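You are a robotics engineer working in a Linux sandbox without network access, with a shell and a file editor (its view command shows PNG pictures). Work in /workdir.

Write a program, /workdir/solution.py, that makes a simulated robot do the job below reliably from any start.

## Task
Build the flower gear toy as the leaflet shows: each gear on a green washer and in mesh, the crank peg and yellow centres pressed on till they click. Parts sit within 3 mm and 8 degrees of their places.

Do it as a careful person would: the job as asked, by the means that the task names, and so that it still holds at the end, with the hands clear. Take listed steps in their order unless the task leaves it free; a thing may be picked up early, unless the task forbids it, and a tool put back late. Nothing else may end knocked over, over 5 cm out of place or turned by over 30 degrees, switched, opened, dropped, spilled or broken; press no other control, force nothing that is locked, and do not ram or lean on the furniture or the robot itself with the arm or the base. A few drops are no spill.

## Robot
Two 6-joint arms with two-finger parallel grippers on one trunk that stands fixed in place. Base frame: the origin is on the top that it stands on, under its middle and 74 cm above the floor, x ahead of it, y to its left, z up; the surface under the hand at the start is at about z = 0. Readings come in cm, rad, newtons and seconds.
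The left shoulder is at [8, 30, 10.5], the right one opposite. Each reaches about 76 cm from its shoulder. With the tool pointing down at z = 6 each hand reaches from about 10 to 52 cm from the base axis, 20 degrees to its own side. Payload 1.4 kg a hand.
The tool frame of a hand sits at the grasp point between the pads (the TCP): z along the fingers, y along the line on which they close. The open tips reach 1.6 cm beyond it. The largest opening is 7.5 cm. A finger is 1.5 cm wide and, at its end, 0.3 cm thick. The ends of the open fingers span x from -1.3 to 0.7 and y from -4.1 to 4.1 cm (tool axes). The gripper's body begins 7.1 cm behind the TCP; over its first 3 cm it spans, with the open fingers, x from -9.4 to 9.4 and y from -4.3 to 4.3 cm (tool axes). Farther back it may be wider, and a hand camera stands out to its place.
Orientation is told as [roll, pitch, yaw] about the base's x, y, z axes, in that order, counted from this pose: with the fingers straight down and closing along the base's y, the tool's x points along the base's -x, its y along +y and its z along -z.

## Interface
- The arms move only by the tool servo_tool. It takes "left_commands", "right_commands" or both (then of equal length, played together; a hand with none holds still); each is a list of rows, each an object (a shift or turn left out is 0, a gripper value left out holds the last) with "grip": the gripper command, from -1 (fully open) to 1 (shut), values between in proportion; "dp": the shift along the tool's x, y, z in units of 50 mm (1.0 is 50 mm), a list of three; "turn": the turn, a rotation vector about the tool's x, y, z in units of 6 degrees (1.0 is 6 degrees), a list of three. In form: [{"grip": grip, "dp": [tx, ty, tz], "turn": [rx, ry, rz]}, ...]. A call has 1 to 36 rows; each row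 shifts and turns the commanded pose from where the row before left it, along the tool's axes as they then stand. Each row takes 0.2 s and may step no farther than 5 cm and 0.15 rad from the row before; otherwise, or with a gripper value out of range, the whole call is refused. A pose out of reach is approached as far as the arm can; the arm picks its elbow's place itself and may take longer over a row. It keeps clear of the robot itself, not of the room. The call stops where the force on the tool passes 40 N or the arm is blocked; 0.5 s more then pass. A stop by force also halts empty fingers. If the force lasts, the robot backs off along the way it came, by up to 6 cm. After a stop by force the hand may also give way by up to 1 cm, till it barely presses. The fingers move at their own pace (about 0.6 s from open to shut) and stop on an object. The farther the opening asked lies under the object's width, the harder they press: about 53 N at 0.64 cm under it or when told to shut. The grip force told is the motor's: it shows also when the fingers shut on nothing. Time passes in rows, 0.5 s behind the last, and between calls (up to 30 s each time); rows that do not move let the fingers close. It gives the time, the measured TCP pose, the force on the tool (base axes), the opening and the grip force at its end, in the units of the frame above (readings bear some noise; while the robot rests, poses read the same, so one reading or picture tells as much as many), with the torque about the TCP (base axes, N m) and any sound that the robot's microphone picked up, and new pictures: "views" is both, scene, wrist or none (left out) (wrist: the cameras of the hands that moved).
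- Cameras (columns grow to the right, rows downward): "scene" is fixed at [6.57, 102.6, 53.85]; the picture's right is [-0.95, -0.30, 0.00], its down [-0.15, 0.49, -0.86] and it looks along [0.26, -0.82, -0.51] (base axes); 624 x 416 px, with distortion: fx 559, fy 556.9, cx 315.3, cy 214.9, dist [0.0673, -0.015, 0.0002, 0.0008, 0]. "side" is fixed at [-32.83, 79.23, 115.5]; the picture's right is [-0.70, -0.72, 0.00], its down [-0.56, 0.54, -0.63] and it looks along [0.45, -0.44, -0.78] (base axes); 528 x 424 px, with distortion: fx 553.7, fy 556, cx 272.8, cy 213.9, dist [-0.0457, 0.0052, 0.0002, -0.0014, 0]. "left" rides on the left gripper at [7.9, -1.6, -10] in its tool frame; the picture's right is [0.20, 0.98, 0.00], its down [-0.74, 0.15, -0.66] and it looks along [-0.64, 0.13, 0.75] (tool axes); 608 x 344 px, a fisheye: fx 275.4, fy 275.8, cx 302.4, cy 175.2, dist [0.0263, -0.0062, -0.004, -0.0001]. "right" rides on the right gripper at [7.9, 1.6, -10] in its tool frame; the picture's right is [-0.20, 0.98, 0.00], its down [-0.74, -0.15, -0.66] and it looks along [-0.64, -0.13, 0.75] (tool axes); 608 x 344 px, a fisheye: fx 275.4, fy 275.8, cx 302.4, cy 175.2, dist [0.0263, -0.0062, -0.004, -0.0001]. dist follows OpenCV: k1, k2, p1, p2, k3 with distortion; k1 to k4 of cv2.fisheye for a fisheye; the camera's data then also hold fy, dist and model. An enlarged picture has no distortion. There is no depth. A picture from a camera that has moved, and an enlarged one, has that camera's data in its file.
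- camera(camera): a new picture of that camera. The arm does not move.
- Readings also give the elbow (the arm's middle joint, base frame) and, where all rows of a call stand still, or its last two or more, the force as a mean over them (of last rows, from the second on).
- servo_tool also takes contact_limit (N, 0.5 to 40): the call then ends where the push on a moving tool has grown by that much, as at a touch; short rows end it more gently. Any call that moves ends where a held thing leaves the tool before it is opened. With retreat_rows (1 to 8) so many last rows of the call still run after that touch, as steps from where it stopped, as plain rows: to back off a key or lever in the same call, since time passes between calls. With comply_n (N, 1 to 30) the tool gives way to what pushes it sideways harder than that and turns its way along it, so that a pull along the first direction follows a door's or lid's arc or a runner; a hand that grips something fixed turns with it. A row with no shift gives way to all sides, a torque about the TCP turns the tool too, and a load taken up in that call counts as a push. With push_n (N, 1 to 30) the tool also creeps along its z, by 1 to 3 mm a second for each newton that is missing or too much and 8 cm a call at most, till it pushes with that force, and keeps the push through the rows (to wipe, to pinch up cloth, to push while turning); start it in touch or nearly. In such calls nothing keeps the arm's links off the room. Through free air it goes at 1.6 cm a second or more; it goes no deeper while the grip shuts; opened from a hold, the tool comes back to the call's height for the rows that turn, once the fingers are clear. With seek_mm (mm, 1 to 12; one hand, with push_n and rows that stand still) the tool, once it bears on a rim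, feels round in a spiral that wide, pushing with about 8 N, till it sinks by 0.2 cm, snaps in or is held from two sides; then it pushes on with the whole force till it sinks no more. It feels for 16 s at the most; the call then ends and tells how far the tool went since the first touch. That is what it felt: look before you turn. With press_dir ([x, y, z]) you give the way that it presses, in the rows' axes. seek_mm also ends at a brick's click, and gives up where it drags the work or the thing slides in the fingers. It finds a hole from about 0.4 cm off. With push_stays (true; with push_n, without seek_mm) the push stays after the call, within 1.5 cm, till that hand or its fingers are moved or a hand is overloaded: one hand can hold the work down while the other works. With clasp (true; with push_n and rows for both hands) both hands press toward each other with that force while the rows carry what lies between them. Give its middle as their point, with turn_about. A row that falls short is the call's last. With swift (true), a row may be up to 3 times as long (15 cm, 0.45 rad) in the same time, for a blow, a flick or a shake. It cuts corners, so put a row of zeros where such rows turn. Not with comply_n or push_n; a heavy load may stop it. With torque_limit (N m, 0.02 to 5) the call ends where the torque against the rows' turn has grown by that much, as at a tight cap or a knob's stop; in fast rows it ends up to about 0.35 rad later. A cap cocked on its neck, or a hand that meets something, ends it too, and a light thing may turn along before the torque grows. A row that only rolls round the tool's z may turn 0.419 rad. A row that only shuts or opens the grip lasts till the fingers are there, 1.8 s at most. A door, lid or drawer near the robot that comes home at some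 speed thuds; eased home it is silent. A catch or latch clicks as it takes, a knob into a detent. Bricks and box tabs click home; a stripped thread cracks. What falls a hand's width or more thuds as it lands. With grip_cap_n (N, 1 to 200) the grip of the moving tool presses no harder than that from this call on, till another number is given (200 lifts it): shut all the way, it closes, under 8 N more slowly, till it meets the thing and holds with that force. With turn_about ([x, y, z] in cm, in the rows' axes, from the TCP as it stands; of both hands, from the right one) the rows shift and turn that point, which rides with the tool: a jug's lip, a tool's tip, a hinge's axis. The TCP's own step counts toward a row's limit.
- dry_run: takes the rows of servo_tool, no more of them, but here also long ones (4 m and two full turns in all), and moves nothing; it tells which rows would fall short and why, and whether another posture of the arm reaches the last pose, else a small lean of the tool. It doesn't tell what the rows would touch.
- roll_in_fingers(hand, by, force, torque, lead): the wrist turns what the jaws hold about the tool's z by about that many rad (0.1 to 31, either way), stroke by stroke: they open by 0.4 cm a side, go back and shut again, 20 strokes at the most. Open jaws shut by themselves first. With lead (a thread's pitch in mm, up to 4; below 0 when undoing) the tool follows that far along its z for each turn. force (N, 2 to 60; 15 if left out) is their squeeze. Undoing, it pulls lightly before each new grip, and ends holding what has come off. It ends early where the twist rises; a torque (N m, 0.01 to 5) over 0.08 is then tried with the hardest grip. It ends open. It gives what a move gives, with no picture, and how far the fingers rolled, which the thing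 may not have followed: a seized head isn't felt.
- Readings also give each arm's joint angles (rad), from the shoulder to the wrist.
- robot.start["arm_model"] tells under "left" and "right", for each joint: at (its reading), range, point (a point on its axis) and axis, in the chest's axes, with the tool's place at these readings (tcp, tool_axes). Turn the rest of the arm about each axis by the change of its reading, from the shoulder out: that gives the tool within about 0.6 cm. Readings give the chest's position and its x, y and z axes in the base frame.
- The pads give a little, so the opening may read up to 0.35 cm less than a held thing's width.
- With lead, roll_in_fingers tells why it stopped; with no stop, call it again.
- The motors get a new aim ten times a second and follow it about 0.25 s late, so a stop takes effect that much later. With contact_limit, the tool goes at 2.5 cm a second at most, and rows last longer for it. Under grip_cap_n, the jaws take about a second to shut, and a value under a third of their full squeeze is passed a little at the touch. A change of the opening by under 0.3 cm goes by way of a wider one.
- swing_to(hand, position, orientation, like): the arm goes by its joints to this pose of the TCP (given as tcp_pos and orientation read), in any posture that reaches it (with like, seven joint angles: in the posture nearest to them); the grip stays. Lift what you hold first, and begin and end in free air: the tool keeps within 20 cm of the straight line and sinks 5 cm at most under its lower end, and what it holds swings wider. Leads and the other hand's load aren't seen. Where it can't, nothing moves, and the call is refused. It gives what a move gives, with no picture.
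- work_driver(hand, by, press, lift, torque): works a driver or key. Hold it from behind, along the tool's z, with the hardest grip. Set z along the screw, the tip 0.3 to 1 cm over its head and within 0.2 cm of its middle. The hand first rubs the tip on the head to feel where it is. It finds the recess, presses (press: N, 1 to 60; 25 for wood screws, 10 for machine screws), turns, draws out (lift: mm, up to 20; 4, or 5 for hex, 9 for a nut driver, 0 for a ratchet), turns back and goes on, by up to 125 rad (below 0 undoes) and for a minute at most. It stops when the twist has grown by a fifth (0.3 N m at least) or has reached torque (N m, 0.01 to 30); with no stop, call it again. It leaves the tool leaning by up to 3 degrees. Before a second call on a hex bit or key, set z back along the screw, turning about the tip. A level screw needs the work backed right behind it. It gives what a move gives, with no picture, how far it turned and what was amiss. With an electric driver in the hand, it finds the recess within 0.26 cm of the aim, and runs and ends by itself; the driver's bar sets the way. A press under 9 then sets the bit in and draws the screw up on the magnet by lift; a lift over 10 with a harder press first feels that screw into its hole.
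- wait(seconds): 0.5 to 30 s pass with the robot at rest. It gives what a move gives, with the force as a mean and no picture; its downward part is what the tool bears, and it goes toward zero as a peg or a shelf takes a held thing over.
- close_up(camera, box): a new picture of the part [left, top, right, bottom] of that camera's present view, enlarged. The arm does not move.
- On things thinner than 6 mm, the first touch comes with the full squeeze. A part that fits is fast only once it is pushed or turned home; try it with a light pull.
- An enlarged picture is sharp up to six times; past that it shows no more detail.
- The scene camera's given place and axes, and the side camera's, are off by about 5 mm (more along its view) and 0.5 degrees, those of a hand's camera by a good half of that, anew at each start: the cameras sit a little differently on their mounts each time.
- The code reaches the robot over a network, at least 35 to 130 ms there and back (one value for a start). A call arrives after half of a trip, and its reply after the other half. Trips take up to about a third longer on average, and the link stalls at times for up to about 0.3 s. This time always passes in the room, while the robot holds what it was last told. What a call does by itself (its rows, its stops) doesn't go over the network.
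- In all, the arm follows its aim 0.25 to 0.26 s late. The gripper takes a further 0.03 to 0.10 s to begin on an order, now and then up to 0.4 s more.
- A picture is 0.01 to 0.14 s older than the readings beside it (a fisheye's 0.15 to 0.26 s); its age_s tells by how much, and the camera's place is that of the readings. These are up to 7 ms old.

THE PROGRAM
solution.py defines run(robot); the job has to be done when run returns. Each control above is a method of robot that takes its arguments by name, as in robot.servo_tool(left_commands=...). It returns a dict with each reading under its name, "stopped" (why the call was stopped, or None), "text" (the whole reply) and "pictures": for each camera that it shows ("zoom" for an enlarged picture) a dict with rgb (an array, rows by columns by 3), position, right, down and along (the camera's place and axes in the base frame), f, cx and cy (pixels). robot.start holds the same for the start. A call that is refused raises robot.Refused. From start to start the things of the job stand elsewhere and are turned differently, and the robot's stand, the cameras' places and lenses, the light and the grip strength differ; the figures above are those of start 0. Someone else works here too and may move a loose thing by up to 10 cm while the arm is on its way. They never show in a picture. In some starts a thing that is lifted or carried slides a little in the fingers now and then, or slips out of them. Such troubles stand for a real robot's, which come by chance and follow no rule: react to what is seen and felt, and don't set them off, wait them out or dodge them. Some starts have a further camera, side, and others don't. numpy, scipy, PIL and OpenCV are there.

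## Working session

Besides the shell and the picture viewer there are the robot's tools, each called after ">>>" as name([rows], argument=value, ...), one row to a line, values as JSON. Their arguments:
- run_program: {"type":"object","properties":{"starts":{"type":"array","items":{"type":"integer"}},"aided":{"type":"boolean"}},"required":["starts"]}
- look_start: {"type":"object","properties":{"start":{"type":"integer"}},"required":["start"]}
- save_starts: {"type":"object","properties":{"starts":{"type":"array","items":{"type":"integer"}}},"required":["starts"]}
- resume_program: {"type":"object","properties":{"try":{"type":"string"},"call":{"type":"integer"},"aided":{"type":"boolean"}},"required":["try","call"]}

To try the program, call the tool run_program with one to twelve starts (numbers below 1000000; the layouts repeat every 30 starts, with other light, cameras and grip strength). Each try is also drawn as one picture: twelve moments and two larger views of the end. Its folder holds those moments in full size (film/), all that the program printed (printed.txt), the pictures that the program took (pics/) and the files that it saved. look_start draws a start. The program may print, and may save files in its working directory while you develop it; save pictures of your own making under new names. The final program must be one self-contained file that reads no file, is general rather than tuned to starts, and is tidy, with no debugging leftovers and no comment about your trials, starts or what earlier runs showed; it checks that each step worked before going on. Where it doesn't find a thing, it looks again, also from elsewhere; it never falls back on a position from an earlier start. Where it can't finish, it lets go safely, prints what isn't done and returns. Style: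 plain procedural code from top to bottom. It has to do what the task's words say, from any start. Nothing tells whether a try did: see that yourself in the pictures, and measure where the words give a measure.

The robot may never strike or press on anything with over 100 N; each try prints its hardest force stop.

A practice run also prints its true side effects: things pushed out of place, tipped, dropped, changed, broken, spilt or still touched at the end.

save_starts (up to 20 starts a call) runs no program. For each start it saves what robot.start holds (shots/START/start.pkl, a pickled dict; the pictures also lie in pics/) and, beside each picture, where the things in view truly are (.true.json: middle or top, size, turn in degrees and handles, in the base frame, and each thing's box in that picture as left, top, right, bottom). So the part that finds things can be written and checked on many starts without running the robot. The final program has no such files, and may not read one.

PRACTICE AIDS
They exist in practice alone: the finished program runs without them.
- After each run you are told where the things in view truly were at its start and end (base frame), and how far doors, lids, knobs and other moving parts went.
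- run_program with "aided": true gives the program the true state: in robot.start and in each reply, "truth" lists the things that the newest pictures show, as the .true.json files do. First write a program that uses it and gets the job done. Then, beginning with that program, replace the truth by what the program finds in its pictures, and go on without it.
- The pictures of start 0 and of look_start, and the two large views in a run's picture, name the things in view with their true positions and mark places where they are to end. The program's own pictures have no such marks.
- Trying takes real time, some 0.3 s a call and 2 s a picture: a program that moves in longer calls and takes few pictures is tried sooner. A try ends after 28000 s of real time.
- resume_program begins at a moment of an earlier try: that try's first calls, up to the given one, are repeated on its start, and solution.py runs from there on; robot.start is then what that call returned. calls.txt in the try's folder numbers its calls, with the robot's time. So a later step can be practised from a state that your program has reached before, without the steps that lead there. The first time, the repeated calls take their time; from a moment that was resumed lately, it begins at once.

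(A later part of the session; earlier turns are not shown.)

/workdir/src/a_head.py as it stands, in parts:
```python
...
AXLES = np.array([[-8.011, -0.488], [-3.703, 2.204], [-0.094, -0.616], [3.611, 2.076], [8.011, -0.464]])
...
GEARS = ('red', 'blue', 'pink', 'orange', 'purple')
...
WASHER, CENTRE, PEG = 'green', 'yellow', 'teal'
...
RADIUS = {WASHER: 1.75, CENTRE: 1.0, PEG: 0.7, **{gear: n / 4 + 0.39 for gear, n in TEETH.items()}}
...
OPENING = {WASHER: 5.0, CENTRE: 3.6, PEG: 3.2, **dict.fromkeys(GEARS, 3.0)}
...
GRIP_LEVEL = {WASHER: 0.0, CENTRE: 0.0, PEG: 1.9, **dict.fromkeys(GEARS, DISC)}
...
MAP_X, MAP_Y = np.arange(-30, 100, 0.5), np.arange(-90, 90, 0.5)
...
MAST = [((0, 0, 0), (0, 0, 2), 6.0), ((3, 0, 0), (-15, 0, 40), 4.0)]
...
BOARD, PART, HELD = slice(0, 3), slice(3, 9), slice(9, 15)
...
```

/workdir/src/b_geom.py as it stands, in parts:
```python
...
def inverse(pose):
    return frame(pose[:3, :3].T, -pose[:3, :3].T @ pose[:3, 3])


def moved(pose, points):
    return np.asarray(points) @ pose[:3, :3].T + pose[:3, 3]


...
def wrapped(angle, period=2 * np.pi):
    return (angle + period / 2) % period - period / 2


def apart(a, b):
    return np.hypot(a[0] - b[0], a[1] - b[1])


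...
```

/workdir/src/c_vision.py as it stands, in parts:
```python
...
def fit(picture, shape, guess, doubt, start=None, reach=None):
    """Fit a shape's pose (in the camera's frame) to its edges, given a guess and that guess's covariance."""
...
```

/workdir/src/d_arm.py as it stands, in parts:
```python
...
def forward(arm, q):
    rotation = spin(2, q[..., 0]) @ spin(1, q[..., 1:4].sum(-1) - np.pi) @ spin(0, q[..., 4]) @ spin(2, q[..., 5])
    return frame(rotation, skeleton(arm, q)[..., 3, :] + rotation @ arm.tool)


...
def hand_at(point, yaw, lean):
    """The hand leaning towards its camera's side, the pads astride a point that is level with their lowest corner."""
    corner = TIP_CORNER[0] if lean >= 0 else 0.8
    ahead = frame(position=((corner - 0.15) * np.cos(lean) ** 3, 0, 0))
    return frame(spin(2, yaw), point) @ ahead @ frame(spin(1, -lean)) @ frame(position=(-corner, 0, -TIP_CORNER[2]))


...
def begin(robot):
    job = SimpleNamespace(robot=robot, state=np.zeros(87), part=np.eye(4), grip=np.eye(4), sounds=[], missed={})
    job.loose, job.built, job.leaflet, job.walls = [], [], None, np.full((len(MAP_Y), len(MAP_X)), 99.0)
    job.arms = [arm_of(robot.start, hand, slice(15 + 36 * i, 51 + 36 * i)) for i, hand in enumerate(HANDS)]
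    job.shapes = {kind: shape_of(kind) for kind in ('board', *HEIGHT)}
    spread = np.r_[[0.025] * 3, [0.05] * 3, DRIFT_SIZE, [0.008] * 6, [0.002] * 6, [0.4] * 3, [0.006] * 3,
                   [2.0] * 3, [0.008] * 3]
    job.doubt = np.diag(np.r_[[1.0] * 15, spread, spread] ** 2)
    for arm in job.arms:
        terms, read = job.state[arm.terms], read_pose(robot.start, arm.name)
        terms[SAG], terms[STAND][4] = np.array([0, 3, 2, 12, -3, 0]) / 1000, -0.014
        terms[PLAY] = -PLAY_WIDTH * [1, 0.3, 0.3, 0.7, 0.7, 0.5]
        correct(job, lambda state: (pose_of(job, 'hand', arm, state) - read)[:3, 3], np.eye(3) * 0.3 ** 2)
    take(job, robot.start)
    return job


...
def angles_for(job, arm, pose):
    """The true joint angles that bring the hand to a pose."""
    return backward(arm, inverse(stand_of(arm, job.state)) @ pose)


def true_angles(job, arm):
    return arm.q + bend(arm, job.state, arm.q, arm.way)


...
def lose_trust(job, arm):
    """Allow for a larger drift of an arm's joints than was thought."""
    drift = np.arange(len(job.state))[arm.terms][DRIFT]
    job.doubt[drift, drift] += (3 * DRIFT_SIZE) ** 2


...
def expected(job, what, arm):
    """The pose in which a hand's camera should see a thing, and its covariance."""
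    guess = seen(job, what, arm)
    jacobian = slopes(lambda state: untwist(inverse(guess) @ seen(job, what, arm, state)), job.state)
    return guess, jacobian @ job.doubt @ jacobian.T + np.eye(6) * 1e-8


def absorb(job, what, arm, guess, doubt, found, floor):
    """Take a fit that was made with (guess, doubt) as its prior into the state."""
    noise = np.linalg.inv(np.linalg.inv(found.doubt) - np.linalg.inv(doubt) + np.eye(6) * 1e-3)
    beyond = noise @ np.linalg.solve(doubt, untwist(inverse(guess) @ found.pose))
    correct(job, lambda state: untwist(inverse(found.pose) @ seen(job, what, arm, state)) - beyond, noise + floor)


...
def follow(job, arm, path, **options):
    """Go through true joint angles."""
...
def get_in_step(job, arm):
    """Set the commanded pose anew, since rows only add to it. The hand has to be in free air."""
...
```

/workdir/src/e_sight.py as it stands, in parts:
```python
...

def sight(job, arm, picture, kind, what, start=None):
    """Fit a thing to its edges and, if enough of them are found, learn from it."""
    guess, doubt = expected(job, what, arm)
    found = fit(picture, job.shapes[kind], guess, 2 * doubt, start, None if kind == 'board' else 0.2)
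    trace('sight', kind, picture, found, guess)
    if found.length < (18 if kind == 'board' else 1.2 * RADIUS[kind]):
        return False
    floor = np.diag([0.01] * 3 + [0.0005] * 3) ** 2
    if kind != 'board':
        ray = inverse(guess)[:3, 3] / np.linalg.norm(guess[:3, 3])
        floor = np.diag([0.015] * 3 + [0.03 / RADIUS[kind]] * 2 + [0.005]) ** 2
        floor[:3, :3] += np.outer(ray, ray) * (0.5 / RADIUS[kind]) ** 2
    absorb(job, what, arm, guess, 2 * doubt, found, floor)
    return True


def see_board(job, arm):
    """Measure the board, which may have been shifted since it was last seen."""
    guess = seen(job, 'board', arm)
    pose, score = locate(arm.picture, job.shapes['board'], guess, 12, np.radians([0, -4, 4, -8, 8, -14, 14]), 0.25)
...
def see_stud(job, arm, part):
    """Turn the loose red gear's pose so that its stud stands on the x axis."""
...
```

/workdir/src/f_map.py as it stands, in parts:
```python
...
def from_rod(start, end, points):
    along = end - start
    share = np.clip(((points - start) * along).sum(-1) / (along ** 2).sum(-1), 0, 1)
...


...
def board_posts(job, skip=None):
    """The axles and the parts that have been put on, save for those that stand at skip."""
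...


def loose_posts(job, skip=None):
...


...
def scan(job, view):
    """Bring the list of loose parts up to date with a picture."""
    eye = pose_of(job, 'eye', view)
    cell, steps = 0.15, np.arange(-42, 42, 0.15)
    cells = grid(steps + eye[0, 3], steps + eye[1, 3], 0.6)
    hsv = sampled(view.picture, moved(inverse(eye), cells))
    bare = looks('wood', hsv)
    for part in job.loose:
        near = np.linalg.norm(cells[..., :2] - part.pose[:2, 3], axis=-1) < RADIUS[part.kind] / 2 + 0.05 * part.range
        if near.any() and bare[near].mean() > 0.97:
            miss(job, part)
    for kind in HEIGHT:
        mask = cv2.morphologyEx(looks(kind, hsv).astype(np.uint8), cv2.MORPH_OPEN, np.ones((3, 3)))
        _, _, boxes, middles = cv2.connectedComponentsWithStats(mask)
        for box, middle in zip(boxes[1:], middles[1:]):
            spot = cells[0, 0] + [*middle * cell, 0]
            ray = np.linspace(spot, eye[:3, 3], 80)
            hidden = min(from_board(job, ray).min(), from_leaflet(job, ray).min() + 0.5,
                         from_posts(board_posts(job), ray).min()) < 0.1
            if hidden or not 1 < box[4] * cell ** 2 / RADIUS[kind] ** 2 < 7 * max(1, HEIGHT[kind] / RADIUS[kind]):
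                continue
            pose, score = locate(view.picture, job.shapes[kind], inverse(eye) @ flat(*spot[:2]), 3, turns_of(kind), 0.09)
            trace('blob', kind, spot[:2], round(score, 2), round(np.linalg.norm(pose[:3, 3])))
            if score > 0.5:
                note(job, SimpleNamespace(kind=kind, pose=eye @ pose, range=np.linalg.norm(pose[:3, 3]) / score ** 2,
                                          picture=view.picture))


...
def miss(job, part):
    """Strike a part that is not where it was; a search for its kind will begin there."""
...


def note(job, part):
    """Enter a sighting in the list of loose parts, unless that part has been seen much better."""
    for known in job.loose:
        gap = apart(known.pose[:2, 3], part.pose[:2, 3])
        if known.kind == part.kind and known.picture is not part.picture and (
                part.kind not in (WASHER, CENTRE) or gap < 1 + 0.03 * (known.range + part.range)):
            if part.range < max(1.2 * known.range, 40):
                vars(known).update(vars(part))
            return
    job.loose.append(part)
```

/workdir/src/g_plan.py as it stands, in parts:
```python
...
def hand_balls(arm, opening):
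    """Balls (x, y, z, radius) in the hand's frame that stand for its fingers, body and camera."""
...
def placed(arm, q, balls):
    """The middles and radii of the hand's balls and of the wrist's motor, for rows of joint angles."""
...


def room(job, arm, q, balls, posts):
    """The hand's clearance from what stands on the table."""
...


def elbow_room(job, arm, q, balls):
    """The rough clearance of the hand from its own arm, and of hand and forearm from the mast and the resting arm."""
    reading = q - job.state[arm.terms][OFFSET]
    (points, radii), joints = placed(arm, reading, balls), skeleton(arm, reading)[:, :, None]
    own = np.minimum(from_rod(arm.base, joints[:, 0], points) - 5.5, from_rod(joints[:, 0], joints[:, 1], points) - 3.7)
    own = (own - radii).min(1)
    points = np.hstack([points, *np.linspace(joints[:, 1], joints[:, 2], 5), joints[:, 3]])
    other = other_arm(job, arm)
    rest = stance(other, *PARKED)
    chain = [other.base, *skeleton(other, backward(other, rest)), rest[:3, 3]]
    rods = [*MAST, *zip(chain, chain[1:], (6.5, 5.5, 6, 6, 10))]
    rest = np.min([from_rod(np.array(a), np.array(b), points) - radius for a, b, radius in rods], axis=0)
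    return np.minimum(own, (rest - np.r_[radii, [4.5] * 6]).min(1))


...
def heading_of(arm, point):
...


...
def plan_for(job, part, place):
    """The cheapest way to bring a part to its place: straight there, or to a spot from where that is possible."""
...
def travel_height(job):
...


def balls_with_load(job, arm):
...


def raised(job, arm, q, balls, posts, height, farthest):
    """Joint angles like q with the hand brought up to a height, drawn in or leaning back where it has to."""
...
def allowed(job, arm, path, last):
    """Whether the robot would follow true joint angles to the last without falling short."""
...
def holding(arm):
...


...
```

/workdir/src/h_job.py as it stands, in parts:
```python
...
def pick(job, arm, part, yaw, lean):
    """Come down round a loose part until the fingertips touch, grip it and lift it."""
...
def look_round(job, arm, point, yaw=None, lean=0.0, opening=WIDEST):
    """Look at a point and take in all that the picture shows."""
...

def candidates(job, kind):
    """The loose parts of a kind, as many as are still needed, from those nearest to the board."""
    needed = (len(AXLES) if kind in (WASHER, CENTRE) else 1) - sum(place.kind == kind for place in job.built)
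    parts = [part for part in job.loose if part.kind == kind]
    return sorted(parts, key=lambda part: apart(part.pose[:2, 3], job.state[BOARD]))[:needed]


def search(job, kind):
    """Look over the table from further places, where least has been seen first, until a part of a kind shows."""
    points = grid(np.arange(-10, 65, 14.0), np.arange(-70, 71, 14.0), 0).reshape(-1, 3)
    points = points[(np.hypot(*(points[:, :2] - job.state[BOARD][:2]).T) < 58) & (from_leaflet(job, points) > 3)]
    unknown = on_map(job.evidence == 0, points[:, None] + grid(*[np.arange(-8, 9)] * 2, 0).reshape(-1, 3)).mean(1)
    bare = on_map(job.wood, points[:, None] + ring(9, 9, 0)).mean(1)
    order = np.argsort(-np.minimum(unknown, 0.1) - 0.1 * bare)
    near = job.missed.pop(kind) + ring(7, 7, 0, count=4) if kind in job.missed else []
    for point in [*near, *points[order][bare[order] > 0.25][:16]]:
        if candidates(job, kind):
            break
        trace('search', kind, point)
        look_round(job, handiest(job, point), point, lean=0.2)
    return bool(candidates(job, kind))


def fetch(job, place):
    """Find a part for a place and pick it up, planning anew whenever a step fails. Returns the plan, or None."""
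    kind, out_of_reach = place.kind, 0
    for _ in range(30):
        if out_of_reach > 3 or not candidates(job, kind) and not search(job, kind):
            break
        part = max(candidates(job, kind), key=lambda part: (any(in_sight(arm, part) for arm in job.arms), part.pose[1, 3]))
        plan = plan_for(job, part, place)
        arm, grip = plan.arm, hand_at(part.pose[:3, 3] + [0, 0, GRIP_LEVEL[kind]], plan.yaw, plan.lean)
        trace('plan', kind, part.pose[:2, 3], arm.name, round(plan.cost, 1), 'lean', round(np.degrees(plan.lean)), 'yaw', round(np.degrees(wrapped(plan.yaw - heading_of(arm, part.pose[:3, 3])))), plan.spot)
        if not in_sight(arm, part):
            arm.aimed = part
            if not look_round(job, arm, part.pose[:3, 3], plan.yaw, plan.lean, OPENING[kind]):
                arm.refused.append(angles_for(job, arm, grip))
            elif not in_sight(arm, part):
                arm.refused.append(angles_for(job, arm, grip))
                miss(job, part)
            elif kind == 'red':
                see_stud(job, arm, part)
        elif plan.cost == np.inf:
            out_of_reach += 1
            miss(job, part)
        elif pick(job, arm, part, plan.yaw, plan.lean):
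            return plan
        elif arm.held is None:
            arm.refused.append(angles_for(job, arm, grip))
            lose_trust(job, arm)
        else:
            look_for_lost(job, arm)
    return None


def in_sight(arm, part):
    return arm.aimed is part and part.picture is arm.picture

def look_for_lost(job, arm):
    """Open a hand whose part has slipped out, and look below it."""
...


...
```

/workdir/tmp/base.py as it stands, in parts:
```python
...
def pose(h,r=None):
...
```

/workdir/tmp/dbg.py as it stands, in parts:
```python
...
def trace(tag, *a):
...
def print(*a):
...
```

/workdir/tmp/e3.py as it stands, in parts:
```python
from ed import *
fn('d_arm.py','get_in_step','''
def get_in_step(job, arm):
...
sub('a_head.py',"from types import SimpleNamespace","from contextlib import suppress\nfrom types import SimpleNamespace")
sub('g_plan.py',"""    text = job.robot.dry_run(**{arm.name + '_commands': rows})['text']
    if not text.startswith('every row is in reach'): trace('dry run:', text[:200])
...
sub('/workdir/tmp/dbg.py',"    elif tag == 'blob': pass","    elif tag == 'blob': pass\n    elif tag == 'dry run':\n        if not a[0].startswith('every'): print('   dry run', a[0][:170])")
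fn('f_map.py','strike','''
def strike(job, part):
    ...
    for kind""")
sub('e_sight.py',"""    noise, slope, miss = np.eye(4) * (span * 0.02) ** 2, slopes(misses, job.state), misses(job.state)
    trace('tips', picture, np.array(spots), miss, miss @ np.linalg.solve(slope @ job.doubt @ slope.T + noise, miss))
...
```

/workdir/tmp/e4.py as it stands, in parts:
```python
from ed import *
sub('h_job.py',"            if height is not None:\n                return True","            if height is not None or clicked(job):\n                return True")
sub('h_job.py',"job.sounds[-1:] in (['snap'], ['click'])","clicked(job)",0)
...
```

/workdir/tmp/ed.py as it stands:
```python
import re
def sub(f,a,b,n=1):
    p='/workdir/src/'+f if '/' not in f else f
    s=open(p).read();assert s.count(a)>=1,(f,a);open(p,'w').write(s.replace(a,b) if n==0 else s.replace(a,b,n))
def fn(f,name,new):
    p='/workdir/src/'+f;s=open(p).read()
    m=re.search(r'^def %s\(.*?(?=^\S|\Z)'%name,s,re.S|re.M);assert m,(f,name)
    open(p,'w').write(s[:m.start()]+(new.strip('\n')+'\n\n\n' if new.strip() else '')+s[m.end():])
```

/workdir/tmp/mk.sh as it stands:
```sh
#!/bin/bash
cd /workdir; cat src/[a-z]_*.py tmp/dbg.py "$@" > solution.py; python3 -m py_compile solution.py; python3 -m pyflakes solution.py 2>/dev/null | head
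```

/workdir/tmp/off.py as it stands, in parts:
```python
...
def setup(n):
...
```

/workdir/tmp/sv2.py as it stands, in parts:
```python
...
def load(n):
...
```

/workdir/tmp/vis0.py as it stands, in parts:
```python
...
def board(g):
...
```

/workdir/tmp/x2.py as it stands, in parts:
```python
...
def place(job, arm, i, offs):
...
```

```bash
cd /workdir/tmp; cat > e5.py <<'E'
from ed import *
fn('e_sight.py','sight','''
def sight(job, arm, picture, kind, what, start=None):
    """Fit a thing to its edges and, if enough of them are found, learn from it."""
    guess, doubt = expected(job, what, arm)
    floor = np.diag([0.01] * 3 + [0.0005] * 3) ** 2
    if kind != 'board':
        ray = inverse(guess)[:3, 3] / np.linalg.norm(guess[:3, 3])
        floor = np.diag([0.015] * 3 + [0.03 / RADIUS[kind]] * 2 + [0.005]) ** 2
        floor[:3, :3] += np.outer(ray, ray) * (0.5 / RADIUS[kind]) ** 2
    doubt = 2 * doubt + 2 * floor * (what == 'loose')
    found = fit(picture, job.shapes[kind], guess, doubt, start, None if kind == 'board' else 0.3 if what == 'loose' else 0.2)
    trace('sight', kind, picture, found, guess)
    if found.length < (18 if kind == 'board' else 1.2 * RADIUS[kind]):
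        return False
    if what == 'loose' and found.share < (0.22 if kind in GEARS else 0.45):
        return False
    absorb(job, what, arm, guess, doubt, found, floor)
    return True
''')
fn('f_map.py','note','''
def note(job, part):
    """Enter a sighting in the list of loose parts, unless that part has been seen much better."""
    gaps = [apart(known.pose[:2, 3], part.pose[:2, 3]) - max(1 + 0.03 * (known.range + part.range), 1.5 * RADIUS[part.kind])
            if known.kind == part.kind and known.picture is not part.picture else 99 for known in job.loose]
    if min(gaps, default=99) > 0:
        job.loose.append(part)
    elif part.range < max(1.2 * job.loose[np.argmin(gaps)].range, 40):
        vars(job.loose[np.argmin(gaps)]).update(vars(part))
''')
sub('f_map.py',"""            if hidden or not 1 <""","""            if hidden or apart(spot, job.state[BOARD]) > 62 or not 1 <""")
fn('g_plan.py','go','''
def routes(job, arm, start, goal):
    """Ways between joint angles that keep clear of things, first those that also keep well clear of the robot."""
    balls, posts, tight = balls_with_load(job, arm), board_posts(job) + loose_posts(job), []
    direct = np.linalg.norm((forward(arm, goal) - forward(arm, start))[:3, 3]) < 12
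    for above, farthest in [(None, 99)] * int(direct) + [(0, 99), (2.5, 99), (0, 40), (2.5, 30), (2.5, 22), (7, 22), (7, 16)]:
        route = [start, goal]
        if above is not None:
            route[1:1] = [raised(job, arm, q, balls, posts, travel_height(job) + above, farthest) for q in route]
        path = np.vstack([np.linspace(a, b, 2 + int(np.abs(b - a).max() / 0.03)) for a, b in zip(route, route[1:])])
        things, robot = room(job, arm, path, balls, posts), elbow_room(job, arm, path, balls)
        corners = [b for a, b in zip(route, route[1:]) if np.abs(b - a).max() > 0.005 or b is goal]
        if things.min() > min(things[0], things[-1], 1.1) - 0.15:
            trace('route', above, farthest, things[[0, -1]], round(things.min(), 2), robot[[0, -1]], round(robot.min(), 2))
            if robot.min() > min(robot[0], robot[-1], 2.3) - 0.3:
                yield corners, path
            elif robot.min() > min(robot[0], robot[-1], 0.5) - 0.8:
                tight.append((robot.min(), corners, path))
    yield from (way[1:] for way in sorted(tight, key=lambda way: -way[0]))


def go(job, arm, pose, onward=None, **options):
    """Travel to a pose by a clear route, if the onward pose can be reached from there."""
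    if not arm.in_step:
        get_in_step(job, arm)
    goal = angles_for(job, arm, pose)
    last = goal if onward is None else angles_for(job, arm, onward)
    for corners, path in routes(job, arm, true_angles(job, arm), goal):
        if allowed(job, arm, path, last):
            if follow(job, arm, corners, **{'rest': 1, **options}) and np.abs(arm.aim - arm.q).max() < 0.045:
                return True
            arm.aim, arm.in_step = arm.q, False
            break
    trace('! go failed', arm.name, pose[:3, 3])
    if arm.held is None or holding(arm):
        arm.refused.append(last)
    return False
''')
fn('h_job.py','candidates','''
def failures(job, part):
    """How often a part has been tried in vain; one that lies far off, among other toys, begins with two."""
    spot = part.pose[:2, 3]
    return sum(apart(spot, failed) < 3 for failed in job.failed) + 2 * (apart(spot, job.state[BOARD]) > 51)


def candidates(job, kind, patience):
    """The loose parts of a kind that are worth a try, as many as are still needed, from those nearest to the board."""
    needed = (len(AXLES) if kind in (WASHER, CENTRE) else 1) - sum(place.kind == kind for place in job.built)
    parts = [part for part in job.loose if part.kind == kind and failures(job, part) < patience]
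    return sorted(parts, key=lambda part: apart(part.pose[:2, 3], job.state[BOARD]))[:needed]
''')
sub('h_job.py',"def search(job, kind):","def search(job, kind, patience):")
sub('h_job.py',"        if candidates(job, kind):\n","        if candidates(job, kind, patience):\n")
sub('h_job.py',"    return bool(candidates(job, kind))","    return bool(candidates(job, kind, patience))")
fn('h_job.py','fetch','''
def fetch(job, place):
    """Find a part for a place and pick it up, planning anew whenever a step fails. Returns the plan, or None."""
    kind, patience = place.kind, 2
    for _ in range(50):
        if not candidates(job, kind, patience) and not search(job, kind, patience):
            patience += 6
            if patience > 14:
                break
            continue
        part = max(candidates(job, kind, patience), key=lambda part: (in_sight(job.arms, part), part.pose[1, 3]))
        plan = plan_for(job, part, place)
        arm, spot = plan.arm, part.pose[:3, 3]
        trace('plan', kind, part.pose[:2, 3], arm.name, round(plan.cost, 1), 'lean', round(np.degrees(plan.lean)), 'yaw', round(np.degrees(wrapped(plan.yaw - heading_of(arm, part.pose[:3, 3])))), plan.spot)
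        if not in_sight([arm], part):
            arm.aimed = part
            if look_round(job, arm, spot, plan.yaw, plan.lean, OPENING[kind]):
                if in_sight([arm], part):
                    if kind == 'red':
                        see_stud(job, arm, part)
                    continue
                miss(job, part)
        elif plan.cost == np.inf:
            miss(job, part)
        elif pick(job, arm, part, plan.yaw, plan.lean):
            return plan
        elif arm.held is not None:
            look_for_lost(job, arm)
            continue
        job.failed.append(spot)
        arm.refused.append(angles_for(job, arm, hand_at(spot + [0, 0, GRIP_LEVEL[kind]], plan.yaw, plan.lean)))
        lose_trust(job, arm)
    return None
''')
fn('h_job.py','in_sight','''
def in_sight(arms, part):
    return any(arm.aimed is part and part.picture is arm.picture for arm in arms)
''')
sub('d_arm.py',"job.loose, job.built, job.leaflet, job.walls = [], [], None, np.full((len(MAP_Y), len(MAP_X)), 99.0)","job.loose, job.built, job.failed = [], [], []\n    job.leaflet, job.walls = None, np.full((len(MAP_Y), len(MAP_X)), 99.0)")
E
python3 e5.py; cd ..; tmp/mk.sh; grep -v "sight\|  board\|dry run\|      \. " runs/025_start40/log.txt | grep "plan\|failed\|placed\|search" | cut -c1-150 | head -70
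```

```text
   plan green [8.73 2.97] left 1.8 lean 0 yaw 21 None
   plan green [8.7  3.08] left 1.5 lean 0 yaw 21 None
   plan green [8.7  3.08] left 2.5 lean 10 yaw 21 None
   plan green [  9.18 -15.87] right 1.7 lean 0 yaw -50 None
   plan green [  9.04 -15.82] right 1.4 lean 0 yaw -60 None
! go failed right [  8.89 -15.87   3.5 ] [6.01 1.  ] 0.9999999999999915
   plan green [  9.04 -15.82] right 1.6 lean 0 yaw -24 None
== placed green 112s -0.01 turn 0.3 true ([21.4, 9.1, 2.8], 0, 178.0)
   plan green [  1.75 -17.47] right 1.6 lean 0 yaw -37 None
   plan green [  1.67 -17.47] right 1.5 lean 0 yaw -64 None
! go failed right [  1.56 -17.57   3.5 ] [6.51 1.  ] 0.9999999999999915
   plan green [  1.67 -17.47] right 1.6 lean 0 yaw -28 None
! go failed right [  1.65 -17.61   3.5 ] [6.51 1.  ] 0.999999999999991
   plan green [  1.67 -17.47] right 1.9 lean 0 yaw 80 None
! go failed right [  1.82 -17.44   3.5 ] [6.51 1.  ] 0.9999999999999946
   plan green [  1.67 -17.47] right 2.2 lean 0 yaw -100 None
! go failed right [  1.52 -17.49   3.5 ] [6.51 1.  ] 1.0000000000000044
   plan green [  1.67 -17.47] right 2.4 lean 10 yaw -64 None
! go failed right [  1.39 -17.75   3.6 ] [6.51 1.02] 1.0237683896018681
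   plan green [  1.67 -17.47] right 2.8 lean 10 yaw 80 None
! go failed right [  2.06 -17.4    3.6 ] [6.51 1.02] 1.0237683896018726
   plan green [  1.67 -17.47] right 2.9 lean 10 yaw -100 None
! go failed right [  1.27 -17.53   3.6 ] [6.51 1.02] 1.0237683896018712
   plan green [  1.67 -17.47] right 3.0 lean -14 yaw -64 None
! go failed right [  1.81 -17.32   3.65] [6.51 1.03] 1.031832643281347
   plan green [  1.67 -17.47] right 3.0 lean 10 yaw -28 None
! go failed right [  1.61 -17.86   3.6 ] [6.51 1.02] 1.023768389601861
   plan green [  1.67 -17.47] left 3.1 lean 0 yaw -112 None
   plan green [ 18.64 -17.87] right 1.1 lean 0 yaw -17 None
   plan green [ 18.76 -17.84] right 1.1 lean 0 yaw -17 None
== placed green 179s -0.04 turn 0.6 true ([24.3, 4.8, 2.8], 0, 45.0)
   plan green [ 13.45 -24.82] right 6.0 lean -26 yaw -53 [ 39. -30.   0.]
   plan green [ 13.37 -24.81] right 5.2 lean -26 yaw -26 [ 39. -30.   0.]
   plan green [ 38.96 -29.91] right 1.5 lean 0 yaw -14 None
   plan green [ 38.95 -30.04] right 1.1 lean 0 yaw -18 None
== placed green 254s -0.05 turn 0.3 true ([21.5, 1.2, 2.8], 0, 10.0)
   search green [  8.67 -17.47   0.  ]
   plan green [  1.6  -17.34] right 3.1 lean -14 yaw 80 None
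   plan green [  1.75 -17.25] right 3.1 lean -14 yaw 81 None
! go failed right [24.24 -2.44  8.35] [9.15 0.8 ] 0.8000000000000032
! go failed right [24.25 -2.5   8.35] [9.15 0.8 ] 0.800000000000004
! go failed right [23.63 -2.35  8.35] [9.15 0.8 ] 0.800000000000004
! go failed right [24.25 -2.56  8.35] [9.15 0.8 ] 0.8000000000000076
! go failed right [9.09 3.33 3.75] [9.15 2.43] 2.4311578966233776
! go failed right [ 9.34 -2.98  3.75] [9.15 1.81] 1.8066903219879413
   plan green [ 23.97 -17.9 ] right 1.6 lean 0 yaw 5 None
   plan green [ 24.13 -17.99] right 1.2 lean 0 yaw 3 None
== placed green 334s -0.07 turn 0.1 true ([24.1, -2.5, 2.8], 0, 69.0)
   search green [18. 28.  0.]
   search green [ 4. 28.  0.]
   search green [ 4. 42.  0.]
   search green [  4. -42.   0.]
   search green [  4. -14.   0.]
   search green [ 4. 14.  0.]
   plan green [1.39 9.65] left 2.4 lean 0 yaw 76 None
   plan green [1.26 9.38] left 2.6 lean 0 yaw 76 None
== placed green 411s -0.02 turn -0.1 true ([21.5, -7.1, 2.8], 0, -105.0)
   plan purple [33.55 20.05] left 0.6 lean 0 yaw 10 None
   plan purple [33.46 19.87] left 0.2 lean 0 yaw 10 None
== placed purple 451s -0.05 turn -0.6 true ([21.6, -7.0, 4.2], 0, -93.0)
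   plan pink [ 6.91 13.06] left 0.5 lean 0 yaw 30 None
   plan pink [ 6.89 13.1 ] left 0.1 lean 0 yaw 30 None
== placed pink 488s -0.02 turn -0.6 true ([21.4, 1.1, 4.2], 0, 174.0)
   plan red [16.46 25.13] left 1.1 lean 0 yaw 50 None
   plan red [16.36 25.1 ] left 1.3 lean 0 yaw -53 None
== placed red 539s -0.03 turn 1.3 true ([21.5, 9.0, 4.2], 0, 92.0)
   plan orange [34.63  7.5 ] left 1.5 lean 0 yaw -30 None
   plan orange [34.73  7.57] left 1.1 lean 0 yaw -30 None
== placed orange 594s -0.08 turn -0.1 true ([24.1, -2.6, 4.2], 0, 88.0)
   plan blue [26.68 35.98] left 1.5 lean 0 yaw 0 None
```

```bash
cd /workdir/tmp; cat > dry6.py <<'E'
from off import *
D=pickle.load(open('dry_all.pkl','rb'))
job=setup(19);arm=job.arms[1];job.state[:]=0
Q=np.array([q if n=='right' else q*[-1,1,1,1,-1,-1] for n,b,l,t,m,q,w in D]);bad=np.array([w!='ok' for *_,w in D]);right=np.array([d[0]=='right' for d in D])
d=elbow_room(job,arm,Q,hand_balls(arm,7.5));P=forward(arm,Q)
im=np.full((700,1500,3),255,np.uint8)
def px(p,k): return (int(250+500*k-(p[1]+30)*10),int(400-(p[0]-6)*10))
for i in range(len(Q)):
    tips=moved(P[i],[[0,-3.9,-1.6],[0,3.9,-1.6]]);t=tips[np.argmin(np.hypot(tips[:,0]-6,tips[:,1]+30))]
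    if d[i]>0.7 and t[2]<7.5:
        k=0 if t[2]<2 else 1 if t[2]<4.5 else 2
        cv2.circle(im,px(t,k),3 if bad[i] else 2,(0,0,255) if bad[i] else (0,170,0),-1)
for k in range(3):
    for r in (5,10,15): cv2.circle(im,px((6,-30),k),r*10,(0,0,0),1)
cv2.imwrite('a.png',im[100:600])
m=bad&(d>1.2)
print(np.c_[P[m,:3,3],Q[m],Q[m,1:4].sum(1)-np.pi,d[m]][::4])
E
python3 dry6.py
```

```text
[[  1.42  20.61   6.91   1.71   0.44   1.66   0.28  -0.21  -0.21  -0.76   1.54]
 [  6.   -46.46   1.74  -1.66  -0.41   2.56   0.88   0.33   1.25  -0.11   3.76]
 [ 21.09 -23.05   4.34   1.12  -0.25   2.53   1.03  -0.42   1.18   0.17   3.47]
 [ 12.47 -15.91   4.33   1.7   -0.43   2.55   1.07  -0.24   1.38   0.04   1.97]
 [  3.92 -16.52   7.     1.46  -0.15   2.25   1.26   0.11  -0.44   0.22   3.68]
 [ 13.49 -43.13   1.73  -0.72  -0.57   2.67   0.89  -0.54  -1.29  -0.15   1.23]
 [ 11.89 -16.17   4.33   0.83  -0.4    2.48   1.18   0.55   1.8    0.12   2.26]
 [  8.26 -16.01   6.89   1.11  -0.49   2.41   1.22   0.    -1.3    0.     1.67]
 [  7.06 -43.12   7.03  -1.01  -0.05   2.26   1.31  -0.24   0.53   0.39   2.4 ]
 [  4.77 -43.6    5.66  -1.34   0.07   2.21   1.29  -0.17   0.36   0.42   2.58]
 [ 14.7  -18.75   1.72   1.02  -0.49   2.6    0.99  -0.35  -1.44  -0.04   1.78]
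 [  8.28 -14.86   5.62   0.99  -0.21   2.36   1.15   0.19  -0.87   0.16   3.34]
 [  2.91 -14.86   1.76   1.3    0.11   2.34   1.06   0.28  -0.62   0.36   2.74]
 [  5.64 -44.25   7.    -1.23  -0.5    2.42   1.29  -0.55  -1.7    0.07   1.22]
 [  9.3  -43.89   6.98  -1.88  -0.38   2.41   1.22   0.22  -1.09   0.11   1.84]
 [  4.25 -14.25   2.99   2.16  -0.22   2.48   1.01  -0.21   1.06   0.12   1.92]
 [ -1.24 -43.14   5.64  -1.41  -0.18   2.43   1.16  -0.37   0.92   0.27   2.59]
 [  9.29 -13.57   1.71   1.47  -0.35   2.53   0.95  -0.35  -1.52  -0.02   4.38]
 [ 12.84 -16.08   2.87   0.53  -0.4    2.6    1.07   0.78   1.76   0.14   2.2 ]
 [  2.62 -45.09   3.01  -1.69  -0.42   2.51   1.05  -0.35  -1.59   0.01   2.94]
 [ 10.05 -44.12   5.65  -0.94  -0.54   2.5    1.16  -0.56  -1.51  -0.03   1.37]
 [ -4.19  18.2    1.59   1.66   0.53   1.72   0.26   0.51   0.59  -0.63   1.34]
 [  6.74  11.47   1.57   1.64   0.69   1.32   1.12  -0.     1.03   0.     1.5 ]
 [  4.87  17.81   6.87   1.52   0.35   1.79   0.27   0.31   0.32  -0.74   2.38]
 [  6.21  17.43   6.88   1.43   0.43   1.65   0.49   0.57   0.69  -0.58   1.9 ]
 [  3.86 -44.11   6.86  -2.01  -0.45   2.4    1.2    0.    -1.16   0.     1.83]
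 [  4.77 -46.04   1.72  -1.73  -0.46   2.59   0.85   0.31   1.08  -0.16   3.01]
 [ 12.56 -10.84   4.23   1.51  -0.79   2.77   0.5   -0.45  -0.51  -0.67   1.93]
 [ -0.78 -15.32   4.31   1.33  -0.19   2.49   1.06   0.4   -1.06   0.21   3.51]
 [  7.47 -14.29   4.29   1.39  -0.43   2.46   1.12  -0.17  -1.67   0.02   2.77]
 [ 15.81 -23.02   1.76   1.05   0.07   2.39   1.09  -0.2    0.42   0.41   1.28]
 [ 11.37 -15.31   3.     1.55  -0.51   2.59   0.98  -0.55  -1.41  -0.08   2.37]
 [ -1.13 -41.29   5.63  -1.82  -0.16   2.32   1.2   -0.12   0.51   0.21   2.64]
 [  9.95 -15.94   7.01   1.19  -0.46   2.37   1.3    0.34   1.8    0.08   2.1 ]
 [ 12.42 -17.35   5.65   0.46  -0.14   2.4    1.19   0.34  -0.8    0.31   2.13]
 [ 11.04 -42.65   6.98  -1.62  -0.25   2.33   1.24   0.17  -0.73   0.18   2.13]
 [  0.14 -15.15   1.67   2.03  -0.38   2.55   1.02   0.17   1.86   0.05   2.45]]
```

View /workdir/tmp/a.png

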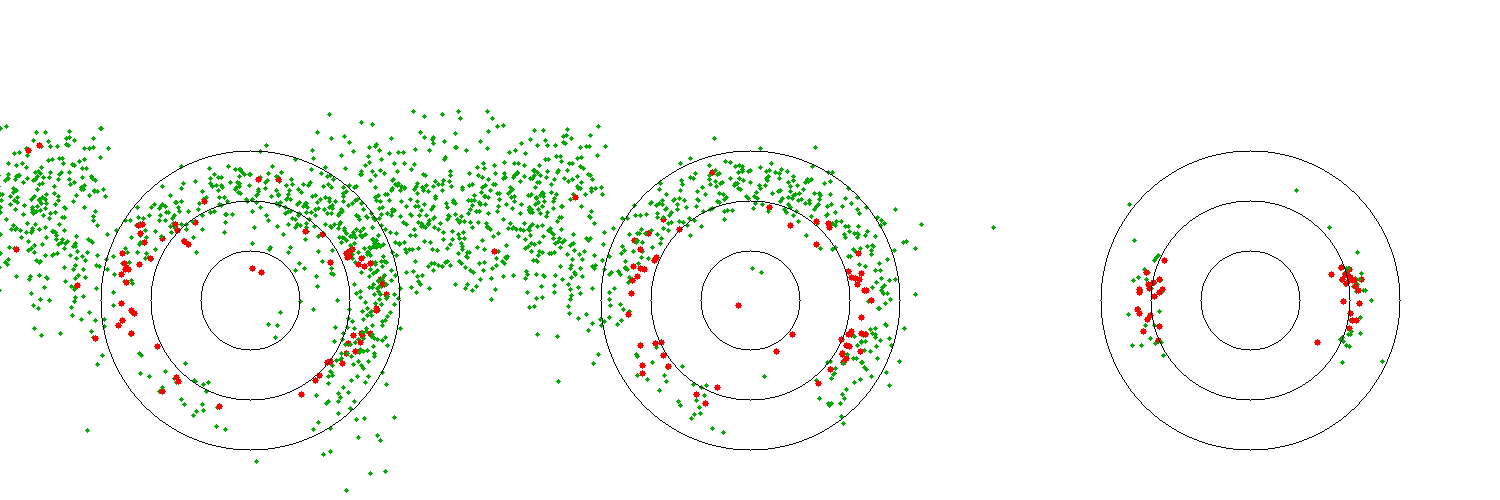

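```bash
cd /workdir/tmp; cat > dry7.py <<'E'
from off import *
D=pickle.load(open('dry_all.pkl','rb'))
job=setup(19);arm=job.arms[1];job.state[:]=0
Q=np.array([q if n=='right' else q*[-1,1,1,1,-1,-1] for n,b,l,t,m,q,w in D]);bad=np.array([w!='ok' for *_,w in D])
balls=hand_balls(arm,7.5);d=elbow_room(job,arm,Q,balls);P=forward(arm,Q)
m=(np.hypot(P[:,0,3]-6,P[:,1,3]+30)<24)&(d>0.3);pts,rad=placed(arm,Q[m],balls);b=bad[m];print(m.sum(),b.sum())
res=[]
for L in (4,6,7,8,9,10,11):
  for z0 in (-3,-1,0,1,2,3,4):
    for x0 in (-1,0,1):
        e=(from_rod(arm.base+[x0,-L,z0],arm.base+[x0,L,z0],pts)-rad).min(1)
        res.append(min((((e<r)!=b).sum(),L,z0,x0,round(r,1)) for r in np.arange(1,11,.2)))
print(np.array(sorted(res)[:8]))
E
python3 dry7.py
```

```text
4002 202
[[122.    8.    3.    0.    4. ]
 [130.    7.    3.    0.    4.8]
 [130.    9.    3.    0.    3.4]
 [131.    7.    2.    0.    5.2]
 [133.    9.    4.    0.    2.8]
 [133.    9.    4.    1.    2.6]
 [135.    8.    4.    0.    3.8]
 [139.    8.    2.    0.    4.6]]
```

```bash
cd /workdir/tmp; cat > e6.py <<'E'
from ed import *
sub('g_plan.py',"""    rods = [*MAST, *zip(chain, chain[1:], (6.5, 5.5, 6, 6, 10))]
""","""    rods = [*MAST, *zip(chain, chain[1:], (6.5, 5.5, 6, 6, 10))]
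    rods += [(each.base + [0, -8, 3], each.base + [0, 8, 3], 4.5) for each in job.arms]
""")
sub('g_plan.py',"of hand and forearm from the mast and the resting arm.","of hand and forearm from the rest of the robot.")
E
python3 e6.py; cd ..; tmp/mk.sh; cd tmp; python3 dry5.py | head -16; python3 off.py
```

```text
-4.0 2 1.0
-3.5 14 0.93
-3.0 33 0.91
-2.5 74 0.84
-2.0 206 0.82
-1.5 425 0.77
-1.0 635 0.56
-0.5 776 0.27
0.0 521 0.13
0.5 418 0.05
1.0 339 0.0
1.5 317 0.0
2.0 263 0.0
2.5 293 0.0
3.0 258 0.0
3.5 245 0.0
left 0 inf 154
left 10 inf 154
left 20 1.34 -26
left 32 1.0 -26
left 45 1.66 -26
left -14 inf 154
left -26 inf 154
right 0 0.24 -51
right 10 0.93 93
right 20 0.85 -87
right 32 5.29 57
right 45 7.14 57
right -14 0.5 57
right -26 0.02 -15
[30.72 13.02] right 3.7243930524975375 0.0 [27. -9.  0.]
[29.15  8.19] right 2.4646133825792074 0.0 None
[24.58  8.03] right 2.053379865867157 0.0 None
[23.47  3.59] right 1.7243930524975046 0.0 None
[18.46  2.71] right 1.7243930524975384 0.0 None
[]
```

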